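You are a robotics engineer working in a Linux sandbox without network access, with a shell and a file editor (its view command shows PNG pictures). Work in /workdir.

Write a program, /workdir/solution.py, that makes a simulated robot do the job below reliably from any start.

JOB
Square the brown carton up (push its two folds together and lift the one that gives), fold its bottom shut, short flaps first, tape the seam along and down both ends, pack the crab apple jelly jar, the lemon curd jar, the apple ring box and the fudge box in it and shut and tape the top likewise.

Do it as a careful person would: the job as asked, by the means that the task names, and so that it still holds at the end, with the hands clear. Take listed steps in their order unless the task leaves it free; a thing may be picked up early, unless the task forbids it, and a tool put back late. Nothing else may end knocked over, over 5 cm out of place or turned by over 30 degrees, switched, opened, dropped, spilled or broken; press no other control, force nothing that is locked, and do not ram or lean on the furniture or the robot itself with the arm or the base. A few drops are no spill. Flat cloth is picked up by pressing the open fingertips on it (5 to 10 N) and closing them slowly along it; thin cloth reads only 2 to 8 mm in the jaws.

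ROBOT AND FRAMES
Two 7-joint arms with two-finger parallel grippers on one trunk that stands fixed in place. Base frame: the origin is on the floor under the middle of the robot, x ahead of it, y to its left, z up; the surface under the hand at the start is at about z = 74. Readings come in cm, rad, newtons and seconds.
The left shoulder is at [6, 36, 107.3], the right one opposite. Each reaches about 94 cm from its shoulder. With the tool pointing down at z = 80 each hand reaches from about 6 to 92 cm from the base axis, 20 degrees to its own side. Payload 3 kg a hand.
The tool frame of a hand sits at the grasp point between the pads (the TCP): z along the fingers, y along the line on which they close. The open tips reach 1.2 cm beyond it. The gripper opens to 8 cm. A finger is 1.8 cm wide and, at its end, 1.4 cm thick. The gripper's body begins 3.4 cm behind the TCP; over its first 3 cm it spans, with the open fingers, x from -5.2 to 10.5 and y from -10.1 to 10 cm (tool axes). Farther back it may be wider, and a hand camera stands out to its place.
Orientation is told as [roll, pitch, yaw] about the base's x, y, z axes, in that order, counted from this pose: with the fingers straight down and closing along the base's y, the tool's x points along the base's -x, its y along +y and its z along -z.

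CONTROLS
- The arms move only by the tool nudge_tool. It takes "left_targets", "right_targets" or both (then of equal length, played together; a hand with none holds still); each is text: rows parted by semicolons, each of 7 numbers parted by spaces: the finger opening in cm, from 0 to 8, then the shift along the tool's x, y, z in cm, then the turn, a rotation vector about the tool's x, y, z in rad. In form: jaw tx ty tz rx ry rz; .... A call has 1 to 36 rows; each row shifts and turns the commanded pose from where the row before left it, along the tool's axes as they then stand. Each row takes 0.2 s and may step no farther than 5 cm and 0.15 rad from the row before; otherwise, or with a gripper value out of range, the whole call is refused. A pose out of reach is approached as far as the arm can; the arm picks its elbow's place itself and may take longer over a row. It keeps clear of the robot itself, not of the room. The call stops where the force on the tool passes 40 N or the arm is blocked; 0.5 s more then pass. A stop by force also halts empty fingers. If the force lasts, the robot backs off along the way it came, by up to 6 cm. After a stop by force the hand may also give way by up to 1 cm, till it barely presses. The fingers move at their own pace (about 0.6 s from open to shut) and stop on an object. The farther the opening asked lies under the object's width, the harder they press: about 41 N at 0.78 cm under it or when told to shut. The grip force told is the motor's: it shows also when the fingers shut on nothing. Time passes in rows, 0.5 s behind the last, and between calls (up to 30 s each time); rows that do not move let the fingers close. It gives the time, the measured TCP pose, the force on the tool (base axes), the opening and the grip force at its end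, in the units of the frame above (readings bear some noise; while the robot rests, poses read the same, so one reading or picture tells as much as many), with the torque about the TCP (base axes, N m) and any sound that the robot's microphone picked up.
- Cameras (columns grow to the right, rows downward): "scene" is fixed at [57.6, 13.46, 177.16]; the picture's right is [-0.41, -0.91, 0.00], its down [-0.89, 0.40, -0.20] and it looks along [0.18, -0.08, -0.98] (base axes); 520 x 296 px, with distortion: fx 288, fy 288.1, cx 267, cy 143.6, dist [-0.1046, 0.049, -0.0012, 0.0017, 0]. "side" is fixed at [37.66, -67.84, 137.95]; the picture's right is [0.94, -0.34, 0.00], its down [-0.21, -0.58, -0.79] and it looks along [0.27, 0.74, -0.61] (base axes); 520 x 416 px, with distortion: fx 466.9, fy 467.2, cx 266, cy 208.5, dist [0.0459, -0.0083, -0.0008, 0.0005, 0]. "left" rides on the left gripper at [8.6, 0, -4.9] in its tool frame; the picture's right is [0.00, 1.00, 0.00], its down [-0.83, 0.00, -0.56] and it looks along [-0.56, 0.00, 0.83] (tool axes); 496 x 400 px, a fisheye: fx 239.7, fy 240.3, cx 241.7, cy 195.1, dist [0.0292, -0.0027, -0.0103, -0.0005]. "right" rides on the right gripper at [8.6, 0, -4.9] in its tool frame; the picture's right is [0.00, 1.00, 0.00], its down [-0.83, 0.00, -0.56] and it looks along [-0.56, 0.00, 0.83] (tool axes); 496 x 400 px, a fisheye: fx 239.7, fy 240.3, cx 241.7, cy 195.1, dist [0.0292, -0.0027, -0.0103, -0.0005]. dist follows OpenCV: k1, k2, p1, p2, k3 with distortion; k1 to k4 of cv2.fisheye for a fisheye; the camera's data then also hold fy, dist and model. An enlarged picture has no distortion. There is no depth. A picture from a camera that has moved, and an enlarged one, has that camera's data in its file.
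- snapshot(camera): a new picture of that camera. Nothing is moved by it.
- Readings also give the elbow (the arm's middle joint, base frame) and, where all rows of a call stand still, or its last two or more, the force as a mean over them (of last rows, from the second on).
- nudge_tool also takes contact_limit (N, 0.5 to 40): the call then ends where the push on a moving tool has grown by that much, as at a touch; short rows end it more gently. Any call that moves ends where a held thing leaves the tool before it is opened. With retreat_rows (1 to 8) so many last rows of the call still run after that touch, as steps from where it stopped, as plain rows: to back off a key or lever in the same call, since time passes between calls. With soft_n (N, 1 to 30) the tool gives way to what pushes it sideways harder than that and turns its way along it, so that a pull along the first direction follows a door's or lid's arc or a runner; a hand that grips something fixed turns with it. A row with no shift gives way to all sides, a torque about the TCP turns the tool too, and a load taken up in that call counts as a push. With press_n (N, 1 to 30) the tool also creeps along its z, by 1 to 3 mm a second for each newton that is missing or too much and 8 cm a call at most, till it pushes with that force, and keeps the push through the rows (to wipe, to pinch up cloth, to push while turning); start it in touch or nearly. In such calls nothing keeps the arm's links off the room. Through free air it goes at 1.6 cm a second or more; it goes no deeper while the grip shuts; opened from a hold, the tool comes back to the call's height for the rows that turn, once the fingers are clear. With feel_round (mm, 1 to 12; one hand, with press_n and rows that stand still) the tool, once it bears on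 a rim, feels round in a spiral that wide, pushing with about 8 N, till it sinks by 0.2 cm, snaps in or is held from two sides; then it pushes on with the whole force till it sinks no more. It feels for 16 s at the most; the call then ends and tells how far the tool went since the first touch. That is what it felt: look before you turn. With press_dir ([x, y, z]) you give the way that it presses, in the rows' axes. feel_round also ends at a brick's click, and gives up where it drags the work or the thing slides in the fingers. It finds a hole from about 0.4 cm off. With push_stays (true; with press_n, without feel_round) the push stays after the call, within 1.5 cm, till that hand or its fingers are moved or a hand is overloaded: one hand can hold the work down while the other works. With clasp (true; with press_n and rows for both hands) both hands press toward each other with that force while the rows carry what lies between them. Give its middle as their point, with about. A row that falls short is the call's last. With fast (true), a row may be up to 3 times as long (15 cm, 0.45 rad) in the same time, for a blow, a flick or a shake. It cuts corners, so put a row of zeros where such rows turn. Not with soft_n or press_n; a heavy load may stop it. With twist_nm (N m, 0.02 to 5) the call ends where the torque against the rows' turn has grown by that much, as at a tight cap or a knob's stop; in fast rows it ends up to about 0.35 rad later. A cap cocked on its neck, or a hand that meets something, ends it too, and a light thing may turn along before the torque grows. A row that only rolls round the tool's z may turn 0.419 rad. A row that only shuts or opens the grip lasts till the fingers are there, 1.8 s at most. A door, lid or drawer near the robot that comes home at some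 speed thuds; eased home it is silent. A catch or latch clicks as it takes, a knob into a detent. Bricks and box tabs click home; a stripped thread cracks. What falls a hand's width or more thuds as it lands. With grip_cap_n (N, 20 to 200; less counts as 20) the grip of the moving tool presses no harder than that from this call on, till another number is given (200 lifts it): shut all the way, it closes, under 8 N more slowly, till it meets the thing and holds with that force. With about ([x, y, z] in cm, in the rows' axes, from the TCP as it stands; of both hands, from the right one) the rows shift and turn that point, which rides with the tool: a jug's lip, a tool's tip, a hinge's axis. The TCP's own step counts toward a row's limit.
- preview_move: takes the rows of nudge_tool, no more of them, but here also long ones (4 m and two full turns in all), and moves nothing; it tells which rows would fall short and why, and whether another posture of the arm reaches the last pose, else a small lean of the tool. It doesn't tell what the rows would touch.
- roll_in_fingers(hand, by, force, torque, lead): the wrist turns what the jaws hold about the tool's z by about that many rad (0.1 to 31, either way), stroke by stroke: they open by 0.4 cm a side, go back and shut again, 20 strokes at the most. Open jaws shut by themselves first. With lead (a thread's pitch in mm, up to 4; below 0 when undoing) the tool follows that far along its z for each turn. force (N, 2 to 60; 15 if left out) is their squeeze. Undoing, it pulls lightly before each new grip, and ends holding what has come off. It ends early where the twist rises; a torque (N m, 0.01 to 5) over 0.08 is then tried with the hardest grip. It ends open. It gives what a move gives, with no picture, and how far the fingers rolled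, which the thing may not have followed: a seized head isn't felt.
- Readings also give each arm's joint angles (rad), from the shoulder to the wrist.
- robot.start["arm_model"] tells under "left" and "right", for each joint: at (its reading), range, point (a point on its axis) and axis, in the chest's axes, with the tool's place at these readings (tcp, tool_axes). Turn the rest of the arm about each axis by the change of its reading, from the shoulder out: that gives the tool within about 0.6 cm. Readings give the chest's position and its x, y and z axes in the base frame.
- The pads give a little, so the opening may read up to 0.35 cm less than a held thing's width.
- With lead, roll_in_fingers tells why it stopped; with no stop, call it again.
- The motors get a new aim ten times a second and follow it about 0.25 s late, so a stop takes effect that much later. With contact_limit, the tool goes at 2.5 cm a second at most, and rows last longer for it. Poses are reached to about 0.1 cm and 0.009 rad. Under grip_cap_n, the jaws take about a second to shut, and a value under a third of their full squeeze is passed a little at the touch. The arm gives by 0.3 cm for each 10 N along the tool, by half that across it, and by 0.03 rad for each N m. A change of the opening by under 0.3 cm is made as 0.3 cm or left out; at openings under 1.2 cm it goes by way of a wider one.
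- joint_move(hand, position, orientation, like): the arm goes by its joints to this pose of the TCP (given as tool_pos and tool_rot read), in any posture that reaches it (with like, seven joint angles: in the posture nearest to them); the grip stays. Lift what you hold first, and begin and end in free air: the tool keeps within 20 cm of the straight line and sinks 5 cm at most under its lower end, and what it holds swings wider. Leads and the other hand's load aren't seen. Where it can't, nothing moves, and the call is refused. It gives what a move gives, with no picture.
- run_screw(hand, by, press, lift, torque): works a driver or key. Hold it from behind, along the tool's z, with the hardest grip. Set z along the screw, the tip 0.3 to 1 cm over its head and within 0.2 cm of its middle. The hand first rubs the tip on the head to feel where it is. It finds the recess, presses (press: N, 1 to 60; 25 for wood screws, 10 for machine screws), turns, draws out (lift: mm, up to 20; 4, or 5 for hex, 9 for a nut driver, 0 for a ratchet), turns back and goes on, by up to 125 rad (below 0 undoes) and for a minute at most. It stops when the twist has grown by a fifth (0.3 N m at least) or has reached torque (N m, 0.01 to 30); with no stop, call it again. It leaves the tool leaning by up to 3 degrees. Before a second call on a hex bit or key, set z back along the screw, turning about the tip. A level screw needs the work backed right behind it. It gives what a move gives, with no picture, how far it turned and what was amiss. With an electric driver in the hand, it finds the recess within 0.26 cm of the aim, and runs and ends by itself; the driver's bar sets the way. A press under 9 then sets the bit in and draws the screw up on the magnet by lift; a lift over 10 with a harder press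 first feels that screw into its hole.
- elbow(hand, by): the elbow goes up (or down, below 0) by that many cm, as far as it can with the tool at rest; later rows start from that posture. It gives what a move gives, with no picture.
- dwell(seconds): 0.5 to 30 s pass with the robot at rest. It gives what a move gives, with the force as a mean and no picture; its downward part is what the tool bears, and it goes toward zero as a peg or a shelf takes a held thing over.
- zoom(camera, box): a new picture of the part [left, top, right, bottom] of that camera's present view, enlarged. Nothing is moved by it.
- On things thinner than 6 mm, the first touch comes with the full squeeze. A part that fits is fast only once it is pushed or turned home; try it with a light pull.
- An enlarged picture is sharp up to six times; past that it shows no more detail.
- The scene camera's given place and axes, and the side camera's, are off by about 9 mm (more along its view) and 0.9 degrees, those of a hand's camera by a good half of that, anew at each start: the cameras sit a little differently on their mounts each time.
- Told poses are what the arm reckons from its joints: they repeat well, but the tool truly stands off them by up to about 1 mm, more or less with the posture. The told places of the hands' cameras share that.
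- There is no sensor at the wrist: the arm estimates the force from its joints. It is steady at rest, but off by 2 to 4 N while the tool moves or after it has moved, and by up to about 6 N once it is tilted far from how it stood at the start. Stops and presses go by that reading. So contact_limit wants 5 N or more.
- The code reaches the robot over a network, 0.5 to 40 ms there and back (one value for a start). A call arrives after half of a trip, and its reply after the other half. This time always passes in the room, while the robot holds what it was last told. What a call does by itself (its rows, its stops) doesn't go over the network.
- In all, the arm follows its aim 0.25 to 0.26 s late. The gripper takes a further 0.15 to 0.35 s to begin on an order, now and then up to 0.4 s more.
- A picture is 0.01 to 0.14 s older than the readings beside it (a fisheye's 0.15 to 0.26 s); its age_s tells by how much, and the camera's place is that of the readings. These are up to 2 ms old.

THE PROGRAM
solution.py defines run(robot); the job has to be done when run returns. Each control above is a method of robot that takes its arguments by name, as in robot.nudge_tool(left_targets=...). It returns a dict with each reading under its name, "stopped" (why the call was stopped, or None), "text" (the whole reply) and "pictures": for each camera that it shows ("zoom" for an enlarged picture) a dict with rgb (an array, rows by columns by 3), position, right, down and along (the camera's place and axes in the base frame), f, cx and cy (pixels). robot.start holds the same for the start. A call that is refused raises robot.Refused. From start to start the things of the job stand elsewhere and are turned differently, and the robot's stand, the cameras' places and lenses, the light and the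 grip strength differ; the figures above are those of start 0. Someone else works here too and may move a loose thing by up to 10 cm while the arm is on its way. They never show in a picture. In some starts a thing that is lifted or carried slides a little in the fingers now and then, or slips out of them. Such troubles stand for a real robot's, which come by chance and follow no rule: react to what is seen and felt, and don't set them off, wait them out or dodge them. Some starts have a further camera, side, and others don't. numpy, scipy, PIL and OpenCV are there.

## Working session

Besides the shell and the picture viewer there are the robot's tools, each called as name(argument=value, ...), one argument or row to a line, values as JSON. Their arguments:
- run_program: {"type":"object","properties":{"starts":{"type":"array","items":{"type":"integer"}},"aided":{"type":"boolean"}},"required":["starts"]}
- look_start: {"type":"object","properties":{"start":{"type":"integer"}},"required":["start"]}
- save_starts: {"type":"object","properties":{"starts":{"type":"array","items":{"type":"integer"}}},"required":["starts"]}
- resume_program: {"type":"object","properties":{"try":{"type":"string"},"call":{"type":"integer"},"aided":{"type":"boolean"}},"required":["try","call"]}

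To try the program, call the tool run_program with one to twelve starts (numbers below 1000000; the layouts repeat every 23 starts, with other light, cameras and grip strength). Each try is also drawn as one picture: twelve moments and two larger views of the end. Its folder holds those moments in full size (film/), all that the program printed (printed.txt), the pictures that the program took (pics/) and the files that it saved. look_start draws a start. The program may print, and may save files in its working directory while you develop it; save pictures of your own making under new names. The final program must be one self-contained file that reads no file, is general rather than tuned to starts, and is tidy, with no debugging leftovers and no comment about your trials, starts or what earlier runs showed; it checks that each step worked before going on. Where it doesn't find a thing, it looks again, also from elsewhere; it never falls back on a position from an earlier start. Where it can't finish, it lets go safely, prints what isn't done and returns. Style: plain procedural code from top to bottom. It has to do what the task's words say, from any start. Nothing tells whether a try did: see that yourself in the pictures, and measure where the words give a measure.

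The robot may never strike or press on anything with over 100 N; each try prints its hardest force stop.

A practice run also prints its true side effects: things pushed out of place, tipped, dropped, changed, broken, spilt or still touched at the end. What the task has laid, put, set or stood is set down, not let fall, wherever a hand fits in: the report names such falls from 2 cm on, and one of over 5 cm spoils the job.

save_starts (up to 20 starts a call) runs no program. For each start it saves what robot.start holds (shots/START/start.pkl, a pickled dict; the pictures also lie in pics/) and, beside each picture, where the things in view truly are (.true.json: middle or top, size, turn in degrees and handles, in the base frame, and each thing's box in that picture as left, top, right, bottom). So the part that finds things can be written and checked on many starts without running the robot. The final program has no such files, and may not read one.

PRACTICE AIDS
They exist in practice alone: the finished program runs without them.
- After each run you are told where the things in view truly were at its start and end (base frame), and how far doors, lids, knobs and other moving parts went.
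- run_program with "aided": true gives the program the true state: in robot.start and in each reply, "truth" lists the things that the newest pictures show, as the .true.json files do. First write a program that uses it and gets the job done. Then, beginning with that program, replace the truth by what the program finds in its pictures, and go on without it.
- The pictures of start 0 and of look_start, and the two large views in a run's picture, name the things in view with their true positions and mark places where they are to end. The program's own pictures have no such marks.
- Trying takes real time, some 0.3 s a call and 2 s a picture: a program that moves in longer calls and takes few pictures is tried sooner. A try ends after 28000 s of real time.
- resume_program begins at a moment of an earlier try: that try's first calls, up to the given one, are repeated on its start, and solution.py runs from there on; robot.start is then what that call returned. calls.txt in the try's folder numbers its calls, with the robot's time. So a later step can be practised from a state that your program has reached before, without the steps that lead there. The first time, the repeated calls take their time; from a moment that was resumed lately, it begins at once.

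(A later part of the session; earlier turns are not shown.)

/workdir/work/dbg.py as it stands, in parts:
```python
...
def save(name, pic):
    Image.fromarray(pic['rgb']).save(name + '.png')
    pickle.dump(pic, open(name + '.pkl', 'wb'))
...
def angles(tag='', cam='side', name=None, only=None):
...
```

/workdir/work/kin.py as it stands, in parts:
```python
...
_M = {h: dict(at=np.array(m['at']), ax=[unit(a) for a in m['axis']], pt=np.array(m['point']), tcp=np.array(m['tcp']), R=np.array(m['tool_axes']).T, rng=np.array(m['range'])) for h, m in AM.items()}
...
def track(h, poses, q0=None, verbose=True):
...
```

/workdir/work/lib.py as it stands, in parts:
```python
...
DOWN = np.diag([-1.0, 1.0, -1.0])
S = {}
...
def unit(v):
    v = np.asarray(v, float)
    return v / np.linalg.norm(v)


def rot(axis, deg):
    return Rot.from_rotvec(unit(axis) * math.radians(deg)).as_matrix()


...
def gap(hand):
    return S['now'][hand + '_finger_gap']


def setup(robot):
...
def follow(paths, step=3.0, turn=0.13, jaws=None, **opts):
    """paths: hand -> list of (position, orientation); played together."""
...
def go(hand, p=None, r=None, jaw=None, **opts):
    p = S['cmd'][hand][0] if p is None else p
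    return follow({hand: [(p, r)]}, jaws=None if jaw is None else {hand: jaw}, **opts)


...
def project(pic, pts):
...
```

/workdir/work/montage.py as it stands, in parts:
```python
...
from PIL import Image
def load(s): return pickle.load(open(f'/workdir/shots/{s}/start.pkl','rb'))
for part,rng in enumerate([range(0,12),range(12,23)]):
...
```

```bash
cd /workdir; ls; ls work; cat work/lib.py work/dbg.py work/sq0.py work/gun0.py
```

```text
pics
runs
shots
solution.py
start0
work
dbg.py
e1.py
e2.py
e3.py
e4.py
gun0.py
kin.py
lib.py
mk.sh
montage.py
ortho.py
scene_m0.png
scene_m1.png
sq0.py
t.png
tile.py
import math
import warnings
import numpy as np
import cv2
from scipy.spatial.transform import Rotation as Rot

DOWN = np.diag([-1.0, 1.0, -1.0])
S = {}
warnings.filterwarnings('ignore', message='Gimbal lock')


def unit(v):
    v = np.asarray(v, float)
    return v / np.linalg.norm(v)


def rot(axis, deg):
    return Rot.from_rotvec(unit(axis) * math.radians(deg)).as_matrix()


def frame(z, y):
    z = unit(z)
    y = np.asarray(y, float)
    y = unit(y - z * (y @ z))
    return np.column_stack([np.cross(y, z), y, z])


def rpy_to_mat(rpy):
    return Rot.from_euler('xyz', rpy).as_matrix() @ DOWN


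def mat_to_rpy(m):
    return Rot.from_matrix(m @ DOWN.T).as_euler('xyz')


def note(reply):
    if 'left_tool_pos' in reply:
        S['now'] = reply
    return reply


def pose(hand):
    r = S['now']
    return np.array(r[hand + '_tool_pos'], float), rpy_to_mat(r[hand + '_tool_rot'])


def force(hand):
    return np.array(S['now'][hand + '_contact_force'], float)


def gap(hand):
    return S['now'][hand + '_finger_gap']


def setup(robot):
    S['robot'] = robot
    note(robot.start)
    if 'left_tool_pos' not in robot.start:
        note(robot.dwell(seconds=0.5))
    S['cmd'] = {h: pose(h) for h in ('left', 'right')}
    S['jaw'] = {h: 0.0 if S['now'][h + '_grip_force'] > 10 else min(8.0, round(gap(h), 1)) for h in ('left', 'right')}


def rows_of(hand, poses, jaw):
    p0, r0 = S['cmd'][hand]
    out = []
    for p, r in poses:
        t = r0.T @ (p - p0)
        w = Rot.from_matrix(r0.T @ r).as_rotvec()
        out.append('%.2f %.4f %.4f %.4f %.5f %.5f %.5f' % (jaw, *t, *w))
        p0, r0 = p, r
    return '; '.join(out)


def between(a, b, n):
    w = Rot.from_matrix(a[1].T @ b[1]).as_rotvec()
    return [(a[0] + (b[0] - a[0]) * k / n, a[1] @ Rot.from_rotvec(w * k / n).as_matrix()) for k in range(1, n + 1)]


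def steps(a, b, step, turn):
    ang = Rot.from_matrix(a[1].T @ b[1]).magnitude()
    return max(1, math.ceil(np.linalg.norm(b[0] - a[0]) / step - 1e-6), math.ceil(ang / turn - 1e-6))


def follow(paths, step=3.0, turn=0.13, jaws=None, **opts):
    """paths: hand -> list of (position, orientation); played together."""
    for h, j in (jaws or {}).items():
        S['jaw'][h] = j
    dense = {h: [] for h in paths}
    last = {h: S['cmd'][h] for h in paths}
    for k in range(len(next(iter(paths.values())))):
        goal = {h: (np.asarray(paths[h][k][0], float), last[h][1] if paths[h][k][1] is None else paths[h][k][1]) for h in paths}
        n = max(steps(last[h], goal[h], step, turn) for h in paths)
        for h in paths:
            dense[h] += between(last[h], goal[h], n)
        last = goal
    total = len(next(iter(dense.values())))
    for i in range(0, total, 36):
        args = {h + '_targets': rows_of(h, dense[h][i:i + 36], S['jaw'][h]) for h in paths}
        r = note(S['robot'].nudge_tool(**args, **opts))
        for h in paths:
            S['cmd'][h] = dense[h][i:i + 36][-1]
        for h in paths:
            if r['stopped'] or any(k in opts for k in ('press_n', 'soft_n')) or np.linalg.norm(pose(h)[0] - S['cmd'][h][0]) > 1.5:
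                S['cmd'][h] = pose(h)
        if 'short' in r['text']:
            print('SHORT', [l for l in r['text'].split('\n') if 'short' in l])
        if r['stopped']:
            break
    return r


def go(hand, p=None, r=None, jaw=None, **opts):
    p = S['cmd'][hand][0] if p is None else p
    return follow({hand: [(p, r)]}, jaws=None if jaw is None else {hand: jaw}, **opts)


def jump(hand, p, r, like=None):
    kw = {} if like is None else {'like': [float(v) for v in like]}
    rep = note(S['robot'].joint_move(hand=hand, position=[float(v) for v in p], orientation=[float(v) for v in mat_to_rpy(r)], **kw))
    S['cmd'][hand] = pose(hand)
    return rep


def snap(cam):
    return S['robot'].snapshot(camera=cam)['pictures'][cam]


def zoom(cam, box):
    return S['robot'].zoom(camera=cam, box=[int(v) for v in box])['pictures']['zoom']


def project(pic, pts):
    pts = np.asarray(pts, float)
    c = (pts.reshape(-1, 3) - pic['position']) @ np.array([pic['right'], pic['down'], pic['along']]).T
    d = pic.get('dist')
    if pic.get('model') == 'fisheye':
        r = np.hypot(c[:, 0], c[:, 1]) + 1e-9
        t = np.arctan2(r, c[:, 2])
        k = t * (1 + d[0] * t**2 + d[1] * t**4 + d[2] * t**6 + d[3] * t**8) / r
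        x, y = c[:, 0] * k, c[:, 1] * k
    else:
        x, y = c[:, 0] / c[:, 2], c[:, 1] / c[:, 2]
        if d is not None:
            q = x * x + y * y
            k = 1 + d[0] * q + d[1] * q * q + d[4] * q**3
            x, y = x * k + 2 * d[2] * x * y + d[3] * (q + 2 * x * x), y * k + d[2] * (q + 2 * y * y) + 2 * d[3] * x * y
    return np.column_stack([pic['f'] * x + pic['cx'], pic.get('fy', pic['f']) * y + pic['cy']]).reshape(pts.shape[:-1] + (2,))


CAM_AT = np.array([8.6, 0.0, -4.9])
CAM_ALONG = np.array([-0.56, 0.0, 0.83])


def aim(eye, target, side):
    """Tool pose that puts the hand's camera at eye, looking at target, with the picture's right along side."""
    r = frame(np.asarray(target, float) - eye, side) @ frame(CAM_ALONG, [0, 1, 0]).T
    return np.asarray(eye, float) - r @ CAM_AT, r


from PIL import Image
import pickle
def save(name, pic):
    Image.fromarray(pic['rgb']).save(name + '.png')
    pickle.dump(pic, open(name + '.pkl', 'wb'))
def show(tag=''):
    r = S['now']
    print(tag, 't', r['time'], 'stopped', r.get('stopped'))
    for h in ('left', 'right'):
        print('   ', h, r[h+'_tool_pos'], r[h+'_tool_rot'], 'F', r[h+'_contact_force'], 'M', r[h+'_moment'], 'gap', r[h+'_finger_gap'], r[h+'_grip_force'], 'q', r[h+'_joint angles'])
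def zoom_at(cam, pic, p, half, name):
    u, v = project(pic, p)
    H, W = pic['rgb'].shape[:2]
    b = [max(0,u-half), max(0,v-half*0.8), min(W,u+half), min(H,v+half*0.8)]
    z = zoom(cam, b); save(name, z); return z
def truth(cam='side', name=None):
    r = S['robot'].snapshot(camera=cam)
    if name: save(name, r['pictures'][cam])
    return {t['name'].replace('brown carton ', ''): t for t in r.get('truth', [])}
def angles(tag='', cam='side', name=None, only=None):
    T = truth(cam, name)
    r = S['now']
    short = lambda n: ''.join(w[0] if w not in ('back','bottom') else w[:2] for w in n.split()[:2])
    c = T.get('brown carton')
    print(tag, r.get('stopped') or '', ' '.join('%s=%.0f' % (short(n), T[n]['now']) for n in sorted(T) if 'now' in T[n] and abs(T[n]['now']) > 1.5),
          (c['centre'], c['yaw'], c['tilt']) if c else '',
          '| L', np.round(r['left_tool_pos'], 1).tolist(), r['left_contact_force'], 'R', np.round(r['right_tool_pos'], 1).tolist(), r['right_contact_force'])
    return T
def wait(s):
    return note(S['robot'].dwell(seconds=s))


RL0, RR0 = rot([0,0,1], -90) @ DOWN, rot([0,0,1], 90) @ DOWN
edge = np.array([-0.88, 0, 1.2])
X, YL = 73, 18
def L(dy, z, lean=0):
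    R = rot([1,0,0], -lean) @ RL0
    return np.array([X, YL + dy, 74 + z]) - R @ edge, R
def R(th, pre, lean=0, down=0.0, up=0.0):
    M = rot([1,0,0], lean) @ RR0
    a = math.radians(th)
    n = np.array([0, -math.sin(a), -math.cos(a)])
    fold = np.array([X, YL - 21 - 15 * math.cos(a), 74.37 + 15 * math.sin(a)])
    p = fold + (0.35 * n if down else 0) + down * M[:, 2]
    if down:
        p = p + n * max(0, 0.35 - (p - fold) @ n)
    d = unit(np.array([X, YL, 74.35]) - fold)
    return p + pre * d - M @ edge + [0, 0, up], M
def open_up(top=80):
    follow({'left': [L(1.5, 10), L(1.5, 1.5)], 'right': [R(2, -1.5, up=10), R(2, -1.5, up=1.5)]}, jaws={'left': 4, 'right': 4})
    follow({'left': [L(1.5, .3), L(-1.5, .3)], 'right': [R(2, -1.5), R(2, 1.5)]}, step=0.3)
    ths = np.arange(4, top + 1, 2)
    I = np.interp
    pre = lambda t: I(t, [2, 8, 20, 34], [1.5, 1.5, 0.7, 0.0])
    ll = lambda t: I(t, [30, 80], [0, 32])
    follow({'left': [L(-pre(t) + I(t, [30, 80], [0, 0.1]), 0.3 + 1.76 * math.sin(math.radians(ll(t))) + I(t, [60, 80], [0, 0.8]), ll(t)) for t in ths],
            'right': [R(t, pre(t), I(t, [24, 60], [0, 30]), I(t, [24, 50], [0, 1.0])) for t in ths]})


def gunpose(roller, travel, lean):
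    t=unit(travel); up=np.array([0,0,1.]); a=math.radians(lean)
    u=-(up*math.cos(a)+t*math.sin(a)); v=-(t*math.cos(a)-up*math.sin(a)); w=np.cross(u,v)
    return np.array(roller, float)-18.05*u+3.35*v, np.column_stack([-u,v,-w])

def look(name, at, half=45, cam='side'):
    p = S['robot'].start['pictures'][cam]
    return zoom_at(cam, p, at, half, name)
```

View /workdir/start0/pics/000_side.png

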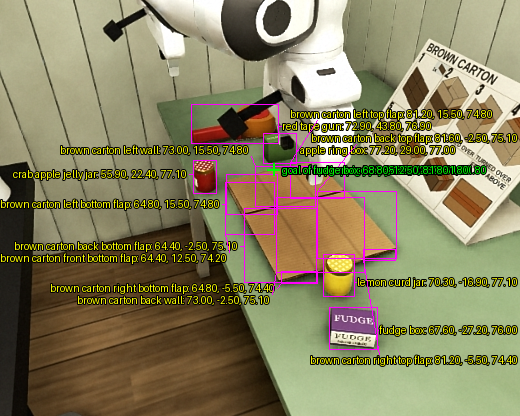

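View /workdir/start0/pics/000_scene.png

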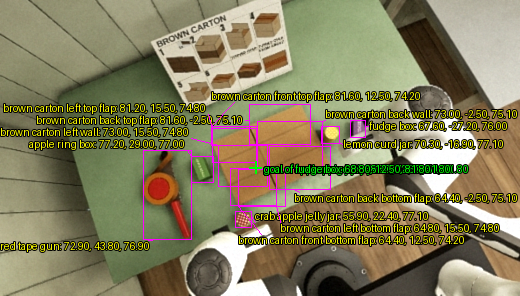

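```bash
cd /workdir; ls runs; ls shots/19 shots/19/pics; cat shots/19/pics/*scene.true.json | head -c 5000; cat work/kin.py; cat work/mk.sh work/tile.py work/ortho.py
```

```text
003_start0
004_start0
005_start0
006_start19
007_start19
008_start19
009_start19
010_start19
011_start19
012_start19
013_start19
014_start19
015_start19
shots/19:
pics
start.pkl

shots/19/pics:
000_left.json
000_left.png
000_left.true.json
000_right.json
000_right.png
000_right.true.json
000_scene.json
000_scene.png
000_scene.true.json
000_side.json
000_side.png
000_side.true.json
{"time_s": 0.0, "things": [{"name": "brown carton", "centre": [73.0, 7.5, 74.2], "size": [21.0, 9.6, 0.4], "yaw": -90.0, "tilt": 0, "foot_top_z": [74.0, 74.3]}, {"name": "crab apple jelly jar", "centre": [56.5, 19.7, 77.1], "size": [5.0, 5.0, 6.2], "yaw": 68.0, "tilt": 0, "foot_top_z": [74.0, 80.2], "box": [275, 105, 287, 125]}, {"name": "brown carton inside", "top": [68.8, 7.5, 81.8], "size": [19.8, 13.8], "yaw": -90.0}, {"name": "lemon curd jar", "centre": [60.6, -26.9, 77.1], "size": [5.0, 5.0, 6.2], "yaw": -67.0, "tilt": 0, "foot_top_z": [74.0, 80.2], "box": [220, 209, 239, 232]}, {"name": "apple ring box", "centre": [79.4, 26.6, 77.0], "size": [7.5, 4.0, 6.0], "yaw": -119.0, "tilt": 0, "foot_top_z": [74.0, 80.0], "box": [331, 109, 355, 134]}, {"name": "fudge box", "centre": [72.1, -30.3, 76.0], "size": [7.0, 4.5, 4.0], "yaw": -144.0, "tilt": 0, "foot_top_z": [74.0, 78.0], "box": [245, 237, 273, 261]}, {"name": "brown carton left bottom flap", "centre": [64.8, 10.5, 74.8], "handles": [[61.8, 8.1, 74.9]], "moves": "turns", "axis": [0.0, -1.0, 0.03], "pivot": [68.6, 10.5, 74.8], "now": 0.0, "shut_open": [90.0, 0.0], "box": [274, 126, 308, 160]}, {"name": "brown carton back bottom flap", "centre": [64.4, -7.5, 75.1],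 "handles": [[61.4, -10.9, 75.1]], "moves": "turns", "axis": [0.0, -1.0, 0.0], "pivot": [68.2, -7.5, 75.1], "now": 0.0, "shut_open": [90.0, 0.0], "box": [245, 152, 292, 208]}, {"name": "red tape gun", "centre": [72.9, 38.8, 76.9], "size": [30.7, 12.5, 5.8], "yaw": 0.0, "tilt": 0, "foot_top_z": [74.0, 79.8], "handles": [[63.5, 37.1, 76.9]], "box": [299, 86, 372, 123]}, {"name": "brown carton front bottom flap", "centre": [64.4, 7.5, 74.2], "handles": [[61.4, 10.9, 74.2]], "moves": "turns", "axis": [0.0, 1.0, 0.0], "pivot": [68.2, 7.5, 74.2], "now": 0.0, "shut_open": [90.0, 0.0], "box": [273, 127, 292, 160]}, {"name": "brown carton left wall", "centre": [73.0, 10.5, 74.8], "moves": "turns", "axis": [-1.0, 0.0, 0.0], "pivot": [73.0, 3.0, 74.9], "now": 2.0, "shut_open": [90.0, 0.0], "box": [294, 132, 331, 168]}, {"name": "brown carton back wall", "centre": [73.0, -7.5, 75.1], "moves": "turns", "axis": [-1.0, 0.0, 0.0], "pivot": [73.0, -18.0, 74.9], "now": 178.0, "shut_open": [90.0, 0.0], "box": [266, 160, 319, 222]}, {"name": "brown carton left top flap", "centre": [81.2, 10.5, 74.8], "handles": [[84.2, 10.5, 74.8]], "moves": "turns", "axis": [0.0, 1.0, -0.03], "pivot": [77.4, 10.5, 74.8], "now": 0.0, "shut_open": [90.0, 0.0], "box": [317, 140, 350, 176]}, {"name": "brown carton back top flap", "centre": [81.6, -7.5, 75.1], "handles": [[84.6, -7.5, 75.1]], "moves": "turns", "axis": [0.0, 1.0, 0.0], "pivot": [77.8, -7.5, 75.1], "now": 0.0, "shut_open": [90.0, 0.0], "box": [296, 170, 339, 231]}, {"name": "brown carton front top flap", "centre": [81.6, 7.5, 74.2], "handles": [[84.6, 7.5, 74.2]], "moves": "turns", "axis": [0.0, -1.0, 0.0], "pivot": [77.8, 7.5, 74.2], "now": 0.0, "shut_open": [90.0, 0.0], "box": [319, 147, 351, 190]}]}"""offline arm model"""
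import pickle
from lib import *
_st = pickle.load(open('/workdir/shots/0/start.pkl', 'rb'))
AM = _st['arm_model']; CH = np.array([0, 0, 107.31])
def _rv(a, t):
    K = np.array([[0, -a[2], a[1]], [a[2], 0, -a[0]], [-a[1], a[0], 0]])
    return np.eye(3) + math.sin(t) * K + (1 - math.cos(t)) * K @ K
_M = {h: dict(at=np.array(m['at']), ax=[unit(a) for a in m['axis']], pt=np.array(m['point']), tcp=np.array(m['tcp']), R=np.array(m['tool_axes']).T, rng=np.array(m['range'])) for h, m in AM.items()}
def fk(h, q):
    m = _M[h]; R = np.eye(3); t = np.zeros(3); P = []; A = []
    for i in range(7):
        P.append(R @ m['pt'][i] + t + CH); A.append(R @ m['ax'][i])
        Ri = _rv(m['ax'][i], q[i] - m['at'][i])
        t = R @ (m['pt'][i] - Ri @ m['pt'][i]) + t; R = R @ Ri
    return R @ m['tcp'] + t + CH, R @ m['R'], np.array(P), np.array(A)
def margin(h, q):
    r = _M[h]['rng']; return np.minimum(q - r[:, 0], r[:, 1] - q)
def ik(h, p, R, q0=None, it=150, centre=0.05):
    m = _M[h]; q = (m['at'] if q0 is None else np.array(q0, float)).copy(); r = m['rng']
    for k in range(it):
        pp, RR, P, A = fk(h, q)
        e = np.r_[(p - pp) / 30, Rot.from_matrix(R @ RR.T).as_rotvec()]
        J = np.vstack([np.cross(A, pp - P).T / 30, A.T])
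        Ji = J.T @ np.linalg.inv(J @ J.T + 1e-3 * np.eye(6))
        g = np.exp(-(q - r[:, 0]) / 0.3) - np.exp(-(r[:, 1] - q) / 0.3)
        g[2] -= 0.03 * q[2]
        dq = Ji @ e + (np.eye(7) - Ji @ J) @ g * (centre * 10 if k < it - 15 else 0)
        n = np.abs(dq).max()
        q = np.clip(q + dq * min(1, 0.25 / (n + 1e-9)), r[:, 0], r[:, 1])
        if n < 1e-4: break
    pp, RR, P, A = fk(h, q)
    return q, np.linalg.norm(p - pp) + 30 * Rot.from_matrix(R @ RR.T).magnitude()
def track(h, poses, q0=None, verbose=True):
    q = q0; out = []
    for i, (p, R) in enumerate(poses):
        q, e = ik(h, np.array(p, float), R, q, it=150 if i == 0 else 40)
        P = fk(h, q)[2]
        if verbose: print(np.round(p, 1), 'q', np.round(q, 2), 'err %.1f' % e, 'm %.2f' % margin(h, q).min(), 'elbow', np.round(P[3]), 'wrist', np.round(P[4]))
        out.append((q, e))
    return out
#!/bin/bash
cd /workdir/work; cat lib.py dbg.py "$@" > ../solution.py
import sys,numpy as np,cv2
from PIL import Image
out,cols,h=sys.argv[1],int(sys.argv[2]),int(sys.argv[3])
ims=[np.array(Image.open(f).convert('RGB')) for f in sys.argv[4:]]
ims=[cv2.resize(i,(int(i.shape[1]*h/i.shape[0]),h),interpolation=cv2.INTER_AREA if h<i.shape[0] else cv2.INTER_CUBIC) for i in ims]
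w=max(i.shape[1] for i in ims)
ims=[np.pad(i,((0,0),(0,w-i.shape[1]),(0,0))) for i in ims]
for i,f in zip(ims,sys.argv[4:]): cv2.putText(i,f.split('/')[-1][:-4],(3,14),0,0.5,(0,255,255),1)
while len(ims)%cols: ims.append(np.zeros_like(ims[0]))
Image.fromarray(np.vstack([np.hstack(ims[i:i+cols]) for i in range(0,len(ims),cols)])).save(out)
import pickle,sys
from lib import *
from PIL import Image
def ortho(pic,z,x0,x1,y0,y1,s=40,grid=1):
    xs=np.arange(x0,x1,1/s); ys=np.arange(y1,y0,-1/s)
    X,Y=np.meshgrid(xs,ys)
    uv=project(pic,np.dstack([X,Y,np.full_like(X,z)])).astype(np.float32)
    im=cv2.remap(pic['rgb'],uv[...,0],uv[...,1],cv2.INTER_CUBIC)
    o=im.copy()
    for x in np.arange(math.ceil(x0),x1,grid):
        cv2.line(o,(int((x-x0)*s),0),(int((x-x0)*s),im.shape[0]),(0,255,255),1)
    for y in np.arange(math.ceil(y0),y1,grid):
        cv2.line(o,(0,int((y1-y)*s)),(im.shape[1],int((y1-y)*s)),(0,255,255),1)
    im=cv2.addWeighted(im,0.75,o,0.25,0)
    for x in np.arange(math.ceil(x0),x1,grid*2): cv2.putText(im,str(int(x)),(int((x-x0)*s)+2,12),0,0.4,(255,255,255),1)
    for y in np.arange(math.ceil(y0),y1,grid*2): cv2.putText(im,str(int(y)),(2,int((y1-y)*s)-2),0,0.4,(255,255,255),1)
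    return im
def L(f): return pickle.load(open(f,'rb'))
```

```bash
cd /workdir/work; cat > lay.py <<'E'
import json,glob,numpy as np,math
LAY={}
for s in range(23):
    T={}
    for f in glob.glob(f'/workdir/shots/{s}/pics/*.true.json'):
        for t in json.load(open(f))['things']: T[t['name']]=t
    LAY[s]=T
if __name__=='__main__':
  for s,T in LAY.items():
    c=T['brown carton']; a=math.radians(c['yaw']); d=np.array([math.cos(a),math.sin(a)]); mid=np.array(c['centre'][:2])+7.5*d
    f=lambda n:'%3.0f,%3.0f'%tuple(T[n]['centre'][:2]) if n in T else '   ?   '
    print('%2d mid %3.0f,%3.0f yaw %4.0f | crab'%(s,*mid,c['yaw']),f('crab apple jelly jar'),'apple',f('apple ring box'),'lemon',f('lemon curd jar'),'fudge',f('fudge box'),'gun',f('red tape gun'),T.get('red tape gun',{}).get('yaw'), [n for n in T if not any(k in n for k in('carton','jar','box','gun'))])
E
python lay.py
cat > om.py <<'E'
import pickle,cv2,numpy as np
from lib import *
from PIL import Image
ims=[]
for s in range(23):
    p=pickle.load(open(f'/workdir/shots/{s}/start.pkl','rb'))['pictures']['scene']
    xs=np.arange(125,35,-0.45); ys=np.arange(85,-85,-0.45)
    Y,X=np.meshgrid(ys,xs)
    uv=project(p,np.dstack([X,Y,np.full_like(X,74)])).astype(np.float32)
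    im=cv2.remap(p['rgb'],uv[...,0],uv[...,1],cv2.INTER_LINEAR)
    for y in (-50,0,50): im[:,int((85-y)/.45)]=(0,255,255)
    for x in (50,100): im[int((125-x)/.45)]=(0,255,255)
    cv2.putText(im,str(s),(3,14),0,0.5,(255,0,255),2)
    ims.append(im)
ims.append(ims[0]*0)
Image.fromarray(np.vstack([np.hstack(ims[i:i+4]) for i in range(0,24,4)])).save('t.png')
E
python om.py
```

```text
Traceback (most recent call last):
  File "/workdir/work/lay.py", line 10, in <module>
    c=T['brown carton']; a=math.radians(c['yaw']); d=np.array([math.cos(a),math.sin(a)]); mid=np.array(c['centre'][:2])+7.5*d
      ~^^^^^^^^^^^^^^^^
KeyError: 'brown carton'
```

View /workdir/work/t.png

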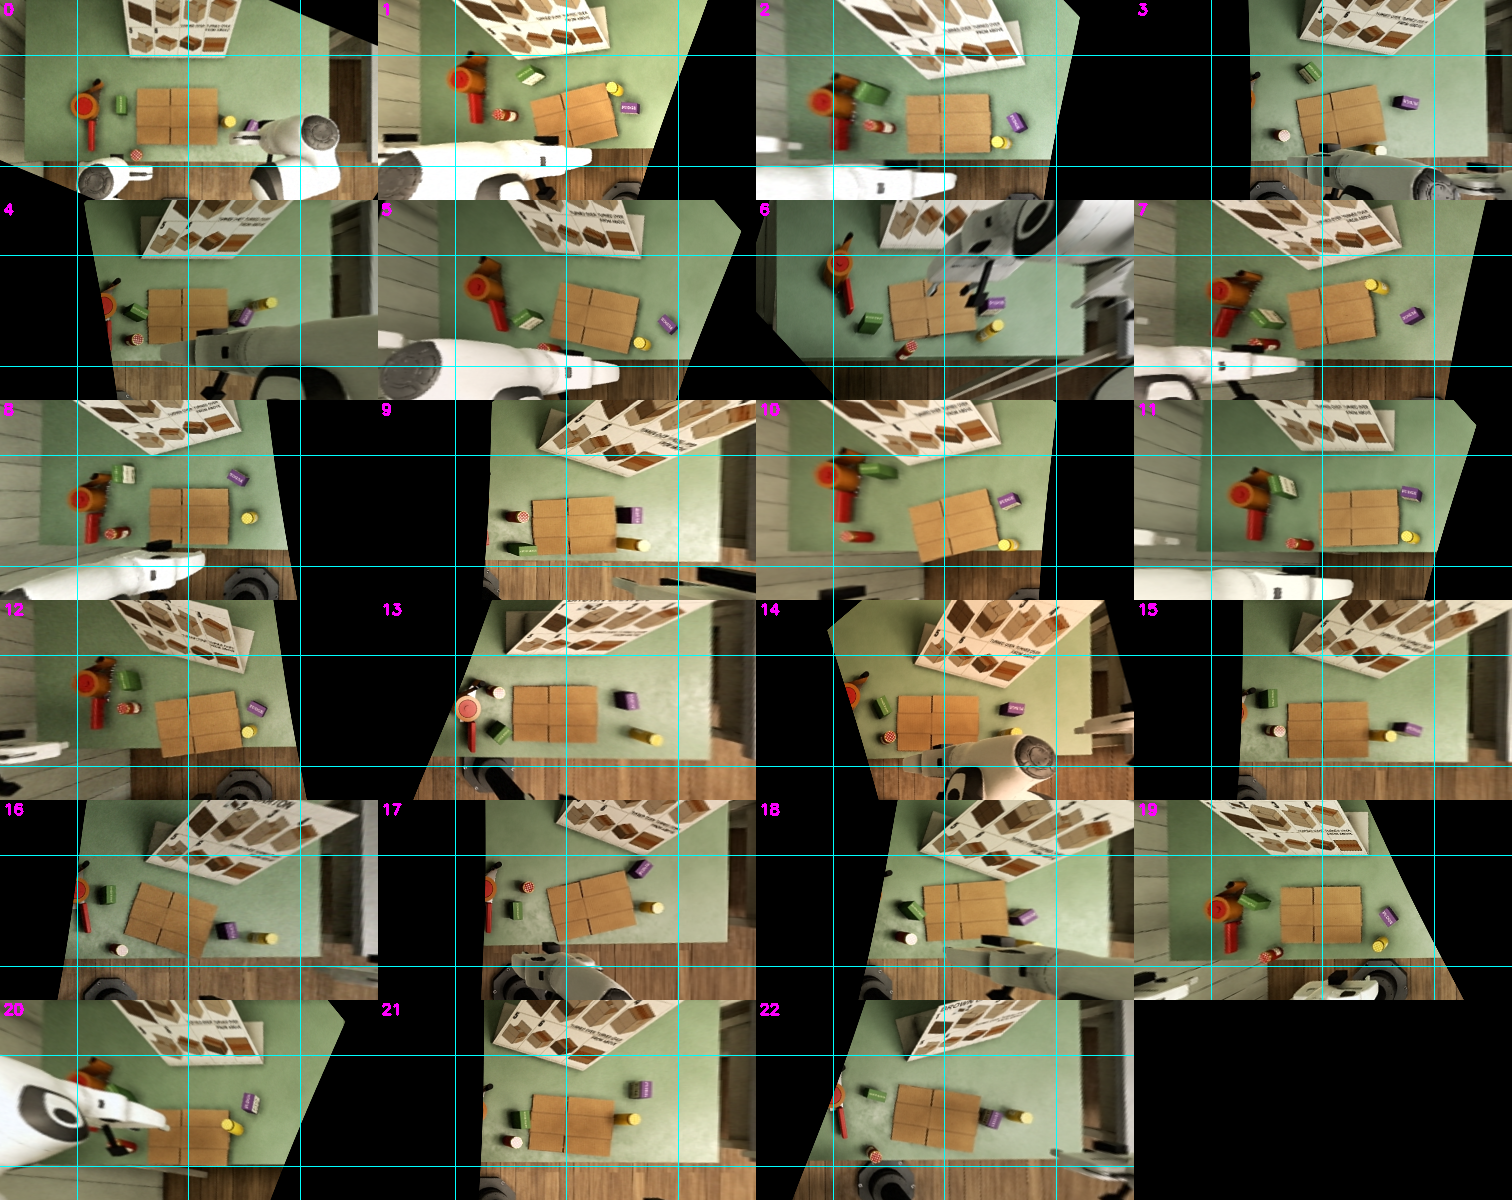

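```bash
cd /workdir/work; cat > k1.py <<'E'
from kin import *
print({h:np.round(_M[h]['rng'],2).tolist() for h in ['right']}) if 0 else None
import kin
print(np.round(kin._M['right']['rng'],2).tolist())
for sg in (-1,1):
  for yawdeg in (0,25):
    print('camera sign',sg,'yaw',yawdeg)
    P=[]
    for th in (25,60,90,120,150):
        a=math.radians(th); r=np.array([0,-math.cos(a),math.sin(a)]); z=np.array([1,0,0.]); x=sg*r
        Rz=rot([0,0,1],yawdeg)
        P.append((np.array([54,-18.5,74.4])+Rz@(9*r),Rz@np.column_stack([x,np.cross(z,x),z])))
    track('right',P)
E
python k1.py
```

```text
[[-2.86, 2.86], [-1.73, 1.73], [-2.86, 2.86], [0.1, 3.04], [-2.86, 2.86], [-0.58, 3.12], [-3.65, 2.08]]
camera sign -1 yaw 0
[ 54.  -26.7  78.2] q [-1.63  1.73  0.67  2.55 -0.78 -0.58 -0.76] err 33.8 m 0.00 elbow [  9. -66.  96.] wrist [ 29. -37.  78.]
[ 54.  -23.   82.2] q [-1.47  1.73  0.74  2.6  -0.71 -0.58 -1.43] err 34.8 m 0.00 elbow [ 14. -66.  96.] wrist [ 29. -33.  81.]
[ 54.  -18.5  83.4] q [-1.31  1.73  0.78  2.59 -0.68 -0.58 -1.98] err 38.3 m 0.00 elbow [ 19. -64.  97.] wrist [ 30. -29.  82.]
[ 54.  -14.   82.2] q [-1.14  1.73  0.82  2.5  -0.68 -0.58 -2.49] err 40.3 m 0.00 elbow [ 24. -61.  97.] wrist [ 32. -26.  81.]
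[ 54.  -10.7  78.9] q [-0.98  1.73  0.85  2.38 -0.69 -0.58 -2.96] err 39.6 m 0.00 elbow [ 28. -58.  97.] wrist [ 34. -23.  79.]
camera sign -1 yaw 25
[ 57.4 -25.9  78.2] q [-0.9   1.    0.69  2.42  2.36  1.24 -2.5 ] err 0.0 m 0.50 elbow [ 29. -56. 119.] wrist [ 40. -38.  86.]
[ 55.9 -22.6  82.2] q [-0.81  0.83  0.73  2.54  2.52  1.32 -3.08] err 0.0 m 0.34 elbow [ 29. -52. 124.] wrist [ 39. -35.  90.]
[ 54.  -18.5  83.4] q [-0.41  0.63  0.54  2.62  2.77  1.49 -3.44] err 0.0 m 0.09 elbow [ 30. -42. 129.] wrist [ 36. -30.  92.]
[ 52.1 -14.4  82.2] q [ 0.15  0.56  0.22  2.64  2.86  1.6  -3.65] err 10.8 m 0.00 elbow [ 29. -31. 130.] wrist [ 34. -24.  91.]
[ 50.7 -11.4  78.9] q [ 0.89  0.61 -0.26  2.65  2.86  1.54 -3.65] err 30.5 m 0.00 elbow [ 23. -18. 129.] wrist [ 30. -20.  90.]
camera sign 1 yaw 0
[ 54.  -26.7  78.2] q [ 1.1   0.86 -0.53  2.55 -2.47  1.46  1.56] err 0.0 m 0.39 elbow [ 23. -12. 123.] wrist [ 33. -23.  86.]
[ 54.  -23.   82.2] q [ 1.43  0.85 -0.75  2.56 -2.37  1.24  0.97] err 0.0 m 0.47 elbow [ 15.  -9. 124.] wrist [ 33. -19.  90.]
[ 54.  -18.5  83.4] q [ 1.56  0.84 -0.81  2.52 -2.29  1.14  0.38] err 0.0 m 0.52 elbow [ 12.  -9. 124.] wrist [ 33. -15.  92.]
[ 54.  -14.   82.2] q [ 1.54  0.85 -0.74  2.43 -2.2   1.12 -0.23] err 0.0 m 0.61 elbow [ 12.  -8. 124.] wrist [ 33. -11.  91.]
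[ 54.  -10.7  78.9] q [ 1.46  0.9  -0.61  2.32 -2.14  1.16 -0.81] err 0.0 m 0.71 elbow [ 14.  -8. 122.] wrist [33. -9. 87.]
camera sign 1 yaw 25
[ 57.4 -25.9  78.2] q [ 1.25  1.17 -0.77  2.5  -2.79  1.66  1.91] err 0.0 m 0.07 elbow [ 21.  -8. 114.] wrist [ 36. -29.  84.]
[ 55.9 -22.6  82.2] q [ 1.59  1.25 -0.9   2.57 -2.65  1.46  1.47] err 0.0 m 0.21 elbow [ 12.  -4. 112.] wrist [ 34. -25.  87.]
[ 54.  -18.5  83.4] q [ 1.75  1.23 -0.94  2.59 -2.59  1.33  0.93] err 0.0 m 0.27 elbow [  7.  -4. 113.] wrist [ 32. -21.  89.]
[ 52.1 -14.4  82.2] q [ 1.8   1.16 -0.89  2.56 -2.53  1.28  0.3 ] err 0.0 m 0.33 elbow [  5.  -4. 115.] wrist [ 31. -17.  88.]
[ 50.7 -11.4  78.9] q [ 1.74  1.13 -0.78  2.5  -2.46  1.3  -0.33] err 0.0 m 0.40 elbow [  6.  -4. 115.] wrist [ 29. -15.  86.]
```

```bash
cd /workdir/work; cat > ex0.py <<'E'


UP = np.array([0, 0, 1.0])
TZ = 74.0
I = np.interp
def down(yaw):
    return rot(UP, yaw) @ DOWN
def wrap(a, period=360):
    return (a + period / 2) % period - period / 2
def shift_item(hand, p, yaw, top, to, toyaw=None):
    z = max(top - 2.2, TZ + 2.0)
    go(hand, [p[0], p[1], 90], down(yaw), jaw=8, step=4.5)
    go(hand, [p[0], p[1], z])
    go(hand, jaw=0, grip_cap_n=20)
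    print('grip', gap(hand), S['now'][hand + '_grip_force'])
    follow({hand: [([p[0], p[1], z + 8], None), ([to[0], to[1], z + 8], down(yaw if toyaw is None else toyaw)), ([to[0], to[1], z + 0.1], None)]})
    go(hand, jaw=8)
    go(hand, [to[0], to[1], 92])
C = {}
def cframe(o, yaw):
    a = rot(UP, yaw) @ [1, 0, 0]
    C.update(o=np.array([o[0], o[1], TZ]), a=a, b=np.cross(UP, a), yaw=yaw)
def cpt(a, b, z):
    return C['o'] + a * C['a'] + b * C['b'] + z * UP
def from_truth(T):
    c = T['brown carton']
    a = rot(UP, c['yaw']) @ [1, 0, 0]
    cframe(np.array(c['centre']) - 10.5 * a, c['yaw'])
EDGE = np.array([-0.88, 0, 1.2])
def Lp(a, z, lean=0):
    M = rot(C['b'], -lean) @ down(C['yaw'])
    return cpt(a, 0, z) - M @ EDGE, M
def Rp(th, pre=0, deep=0.0, lean=0, up=0.0):
    M = rot(C['b'], lean) @ down(C['yaw'] + 180)
    t = math.radians(th)
    fold = cpt(21 + 15 * math.cos(t), 0, 0.37 + 15 * math.sin(t))
    d = unit(cpt(0, 0, 0.35) - fold)
    return fold + pre * d + deep * M[:, 2] + up * UP - M @ EDGE, M
E
cat > e5.py <<'E'
def run(robot):
    setup(robot)
    shift_item('right', [72.1, -30.3], wrap(-144, 180), 78, [68, -54], 0)
    shift_item('right', [60.6, -26.9], 0, 80.2, [58, -54])
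    shift_item('left', [79.4, 26.6], wrap(-119, 180), 80, [70, 55], 0)
    go('left', [62, 25, 98], down(-60))
    T = angles('start', 'scene')
    from_truth(T)
    # drag with two hands
    follow({'left': [(cpt(7, 0, 10), down(-90)), (cpt(7, 0, 3), None)], 'right': [(cpt(29, 0, 10), down(90)), (cpt(29, 0, 3), None)]}, jaws={'left': 6, 'right': 6})
    follow({'left': [(cpt(7, 0, 1.9), None)], 'right': [(cpt(29, 0, 1.9), None)]}, step=0.4)
    angles('pressed', 'scene')
    cframe([66, 5], -90)
    follow({'left': [(cpt(7, 0, 1.9), down(-90))], 'right': [(cpt(29, 0, 1.9), down(90))]}, step=1.5)
    angles('dragged', 'scene')
    follow({'left': [(cpt(7, 0, 12), None)], 'right': [(cpt(29, 0, 12), None)]})
    angles('off', 'side', 'off')
E
./mk.sh ex0.py e5.py
```

```text
(no output)
```

run_program(
  starts=[19],
  aided=true,
)

```text
start 19: the program ran to its end; ended at 49 s after 27 calls; force stops 0; side effects: none; picture: runs/016_start19/film.png
truly, at the start (base frame, cm): brown carton middle [73.0, 7.5, 74.2], turned -90.0 degrees; crab apple jelly jar middle [56.5, 19.7, 77.1], turned 68.0 degrees; brown carton inside top [68.8, 7.5, 81.8], turned -90.0 degrees; lemon curd jar middle [60.6, -26.9, 77.1], turned -67.0 degrees; apple ring box middle [79.4, 26.6, 77.0], turned -119.0 degrees; fudge box middle [72.1, -30.3, 76.0], turned -144.0 degrees; brown carton left bottom flap middle [64.8, 10.5, 74.8], turned to 0.0 degrees (shut 90.0, open 0.0); brown carton back bottom flap middle [64.4, -7.5, 75.1], turned to 0.0 degrees (shut 90.0, open 0.0); red tape gun middle [72.9, 38.8, 76.9], turned 0.0 degrees; brown carton front bottom flap middle [64.4, 7.5, 74.2], turned to 0.0 degrees (shut 90.0, open 0.0); brown carton left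 wall middle [73.0, 10.5, 74.8], turned to 2.0 degrees (shut 90.0, open 0.0); brown carton back wall middle [73.0, -7.5, 75.1], turned to 178.0 degrees (shut 90.0, open 0.0); brown carton left top flap middle [81.2, 10.5, 74.8], turned to 0.0 degrees (shut 90.0, open 0.0); brown carton back top flap middle [81.6, -7.5, 75.1], turned to 0.0 degrees (shut 90.0, open 0.0); brown carton front top flap middle [81.6, 7.5, 74.2], turned to 0.0 degrees (shut 90.0, open 0.0)
truly, at the end (base frame, cm): brown carton middle [66.2, -5.4, 74.2], turned -90.0 degrees; crab apple jelly jar middle [56.5, 19.7, 77.1], turned 68.0 degrees; brown carton inside top [62.0, -5.4, 81.8], turned -90.0 degrees; lemon curd jar middle [57.9, -54.0, 77.1], turned -67.0 degrees; apple ring box middle [70.0, 55.0, 77.0], turned 180.0 degrees; fudge box middle [67.9, -54.0, 76.0], turned 180.0 degrees; brown carton left wall middle [66.3, -2.4, 74.8], turned to 2.0 degrees (shut 90.0, open 0.0); brown carton back wall middle [66.1, -20.4, 75.1], turned to 178.0 degrees (shut 90.0, open 0.0); brown carton right wall middle [66.1, -23.4, 74.4], turned to 2.0 degrees (shut 90.0, open 0.0); brown carton left bottom flap middle [58.0, -2.3, 74.8], turned to 0.0 degrees (shut 90.0, open 0.0); brown carton left top flap middle [74.5, -2.5, 74.8], turned to 0.0 degrees (shut 90.0, open 0.0); brown carton right bottom flap middle [57.9, -23.4, 74.4], turned to -0.0 degrees (shut 90.0, open 0.0); brown carton right top flap middle [74.3, -23.5, 74.4], turned to -0.0 degrees (shut 90.0, open 0.0); brown carton back bottom flap middle [57.5, -20.3, 75.1], turned to 0.0 degrees (shut 90.0, open 0.0); brown carton back top flap middle [74.8, -20.5, 75.1], turned to 0.0 degrees (shut 90.0, open 0.0); brown carton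 front bottom flap middle [57.6, -5.3, 74.2], turned to 0.0 degrees (shut 90.0, open 0.0)
truly, parts that move: brown carton left bottom flap turns from 90 (shut) to 0 (open) degrees: 0 at the start, 0 to 0 on the way, 0 at the end; brown carton back bottom flap turns from 90 (shut) to 0 (open) degrees: 0 at the start, 0 to 0 on the way, 0 at the end; brown carton front bottom flap turns from 90 (shut) to 0 (open) degrees: 0 at the start, 0 to 0 on the way, 0 at the end; brown carton left wall turns from 90 (shut) to 0 (open) degrees: 2 at the start, 2 to 2 on the way, 2 at the end; brown carton back wall turns from 90 (shut) to 0 (open) degrees: 178 at the start, 178 to 178 on the way, 178 at the end; brown carton left top flap turns from 90 (shut) to 0 (open) degrees: 0 at the start, 0 to 0 on the way, 0 at the end; brown carton back top flap turns from 90 (shut) to 0 (open) degrees: 0 at the start, 0 to 0 on the way, 0 at the end; brown carton front top flap turns from 90 (shut) to 0 (open) degrees: 0 at the start, 0 to 0 on the way, 0 at the end
grip 4.35 19.1
grip 4.98 19.3
grip 3.93 18.4
start  baw=178 lw=2 ([73.0, 7.5, 74.2], -90.0, 0) | L [62.1, 25.0, 98.0] [-0.5, -0.2, -0.5] R [58.0, -53.9, 92.0] [0.3, -1.6, -1.3]
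pressed  baw=178 lw=2 ([73.0, 7.5, 74.2], -90.0, 0) | L [73.1, 11.1, 76.2] [-0.6, 2.0, 7.2] R [73.1, -11.0, 76.5] [-5.2, -2.1, 12.0]
dragged  baw=178 lw=2 ([66.4, -5.3, 74.2], -90.0, 0) | L [66.3, -1.8, 76.3] [1.5, 4.2, 6.6] R [66.3, -23.9, 76.4] [2.0, 1.5, 10.4]
off  baw=178 lw=2 ([66.2, -5.4, 74.2], -90.0, 0) | L [66.1, -2.0, 85.9] [-0.3, 1.0, -1.4] R [66.0, -24.0, 86.0] [0.3, -1.2, -1.1]
```

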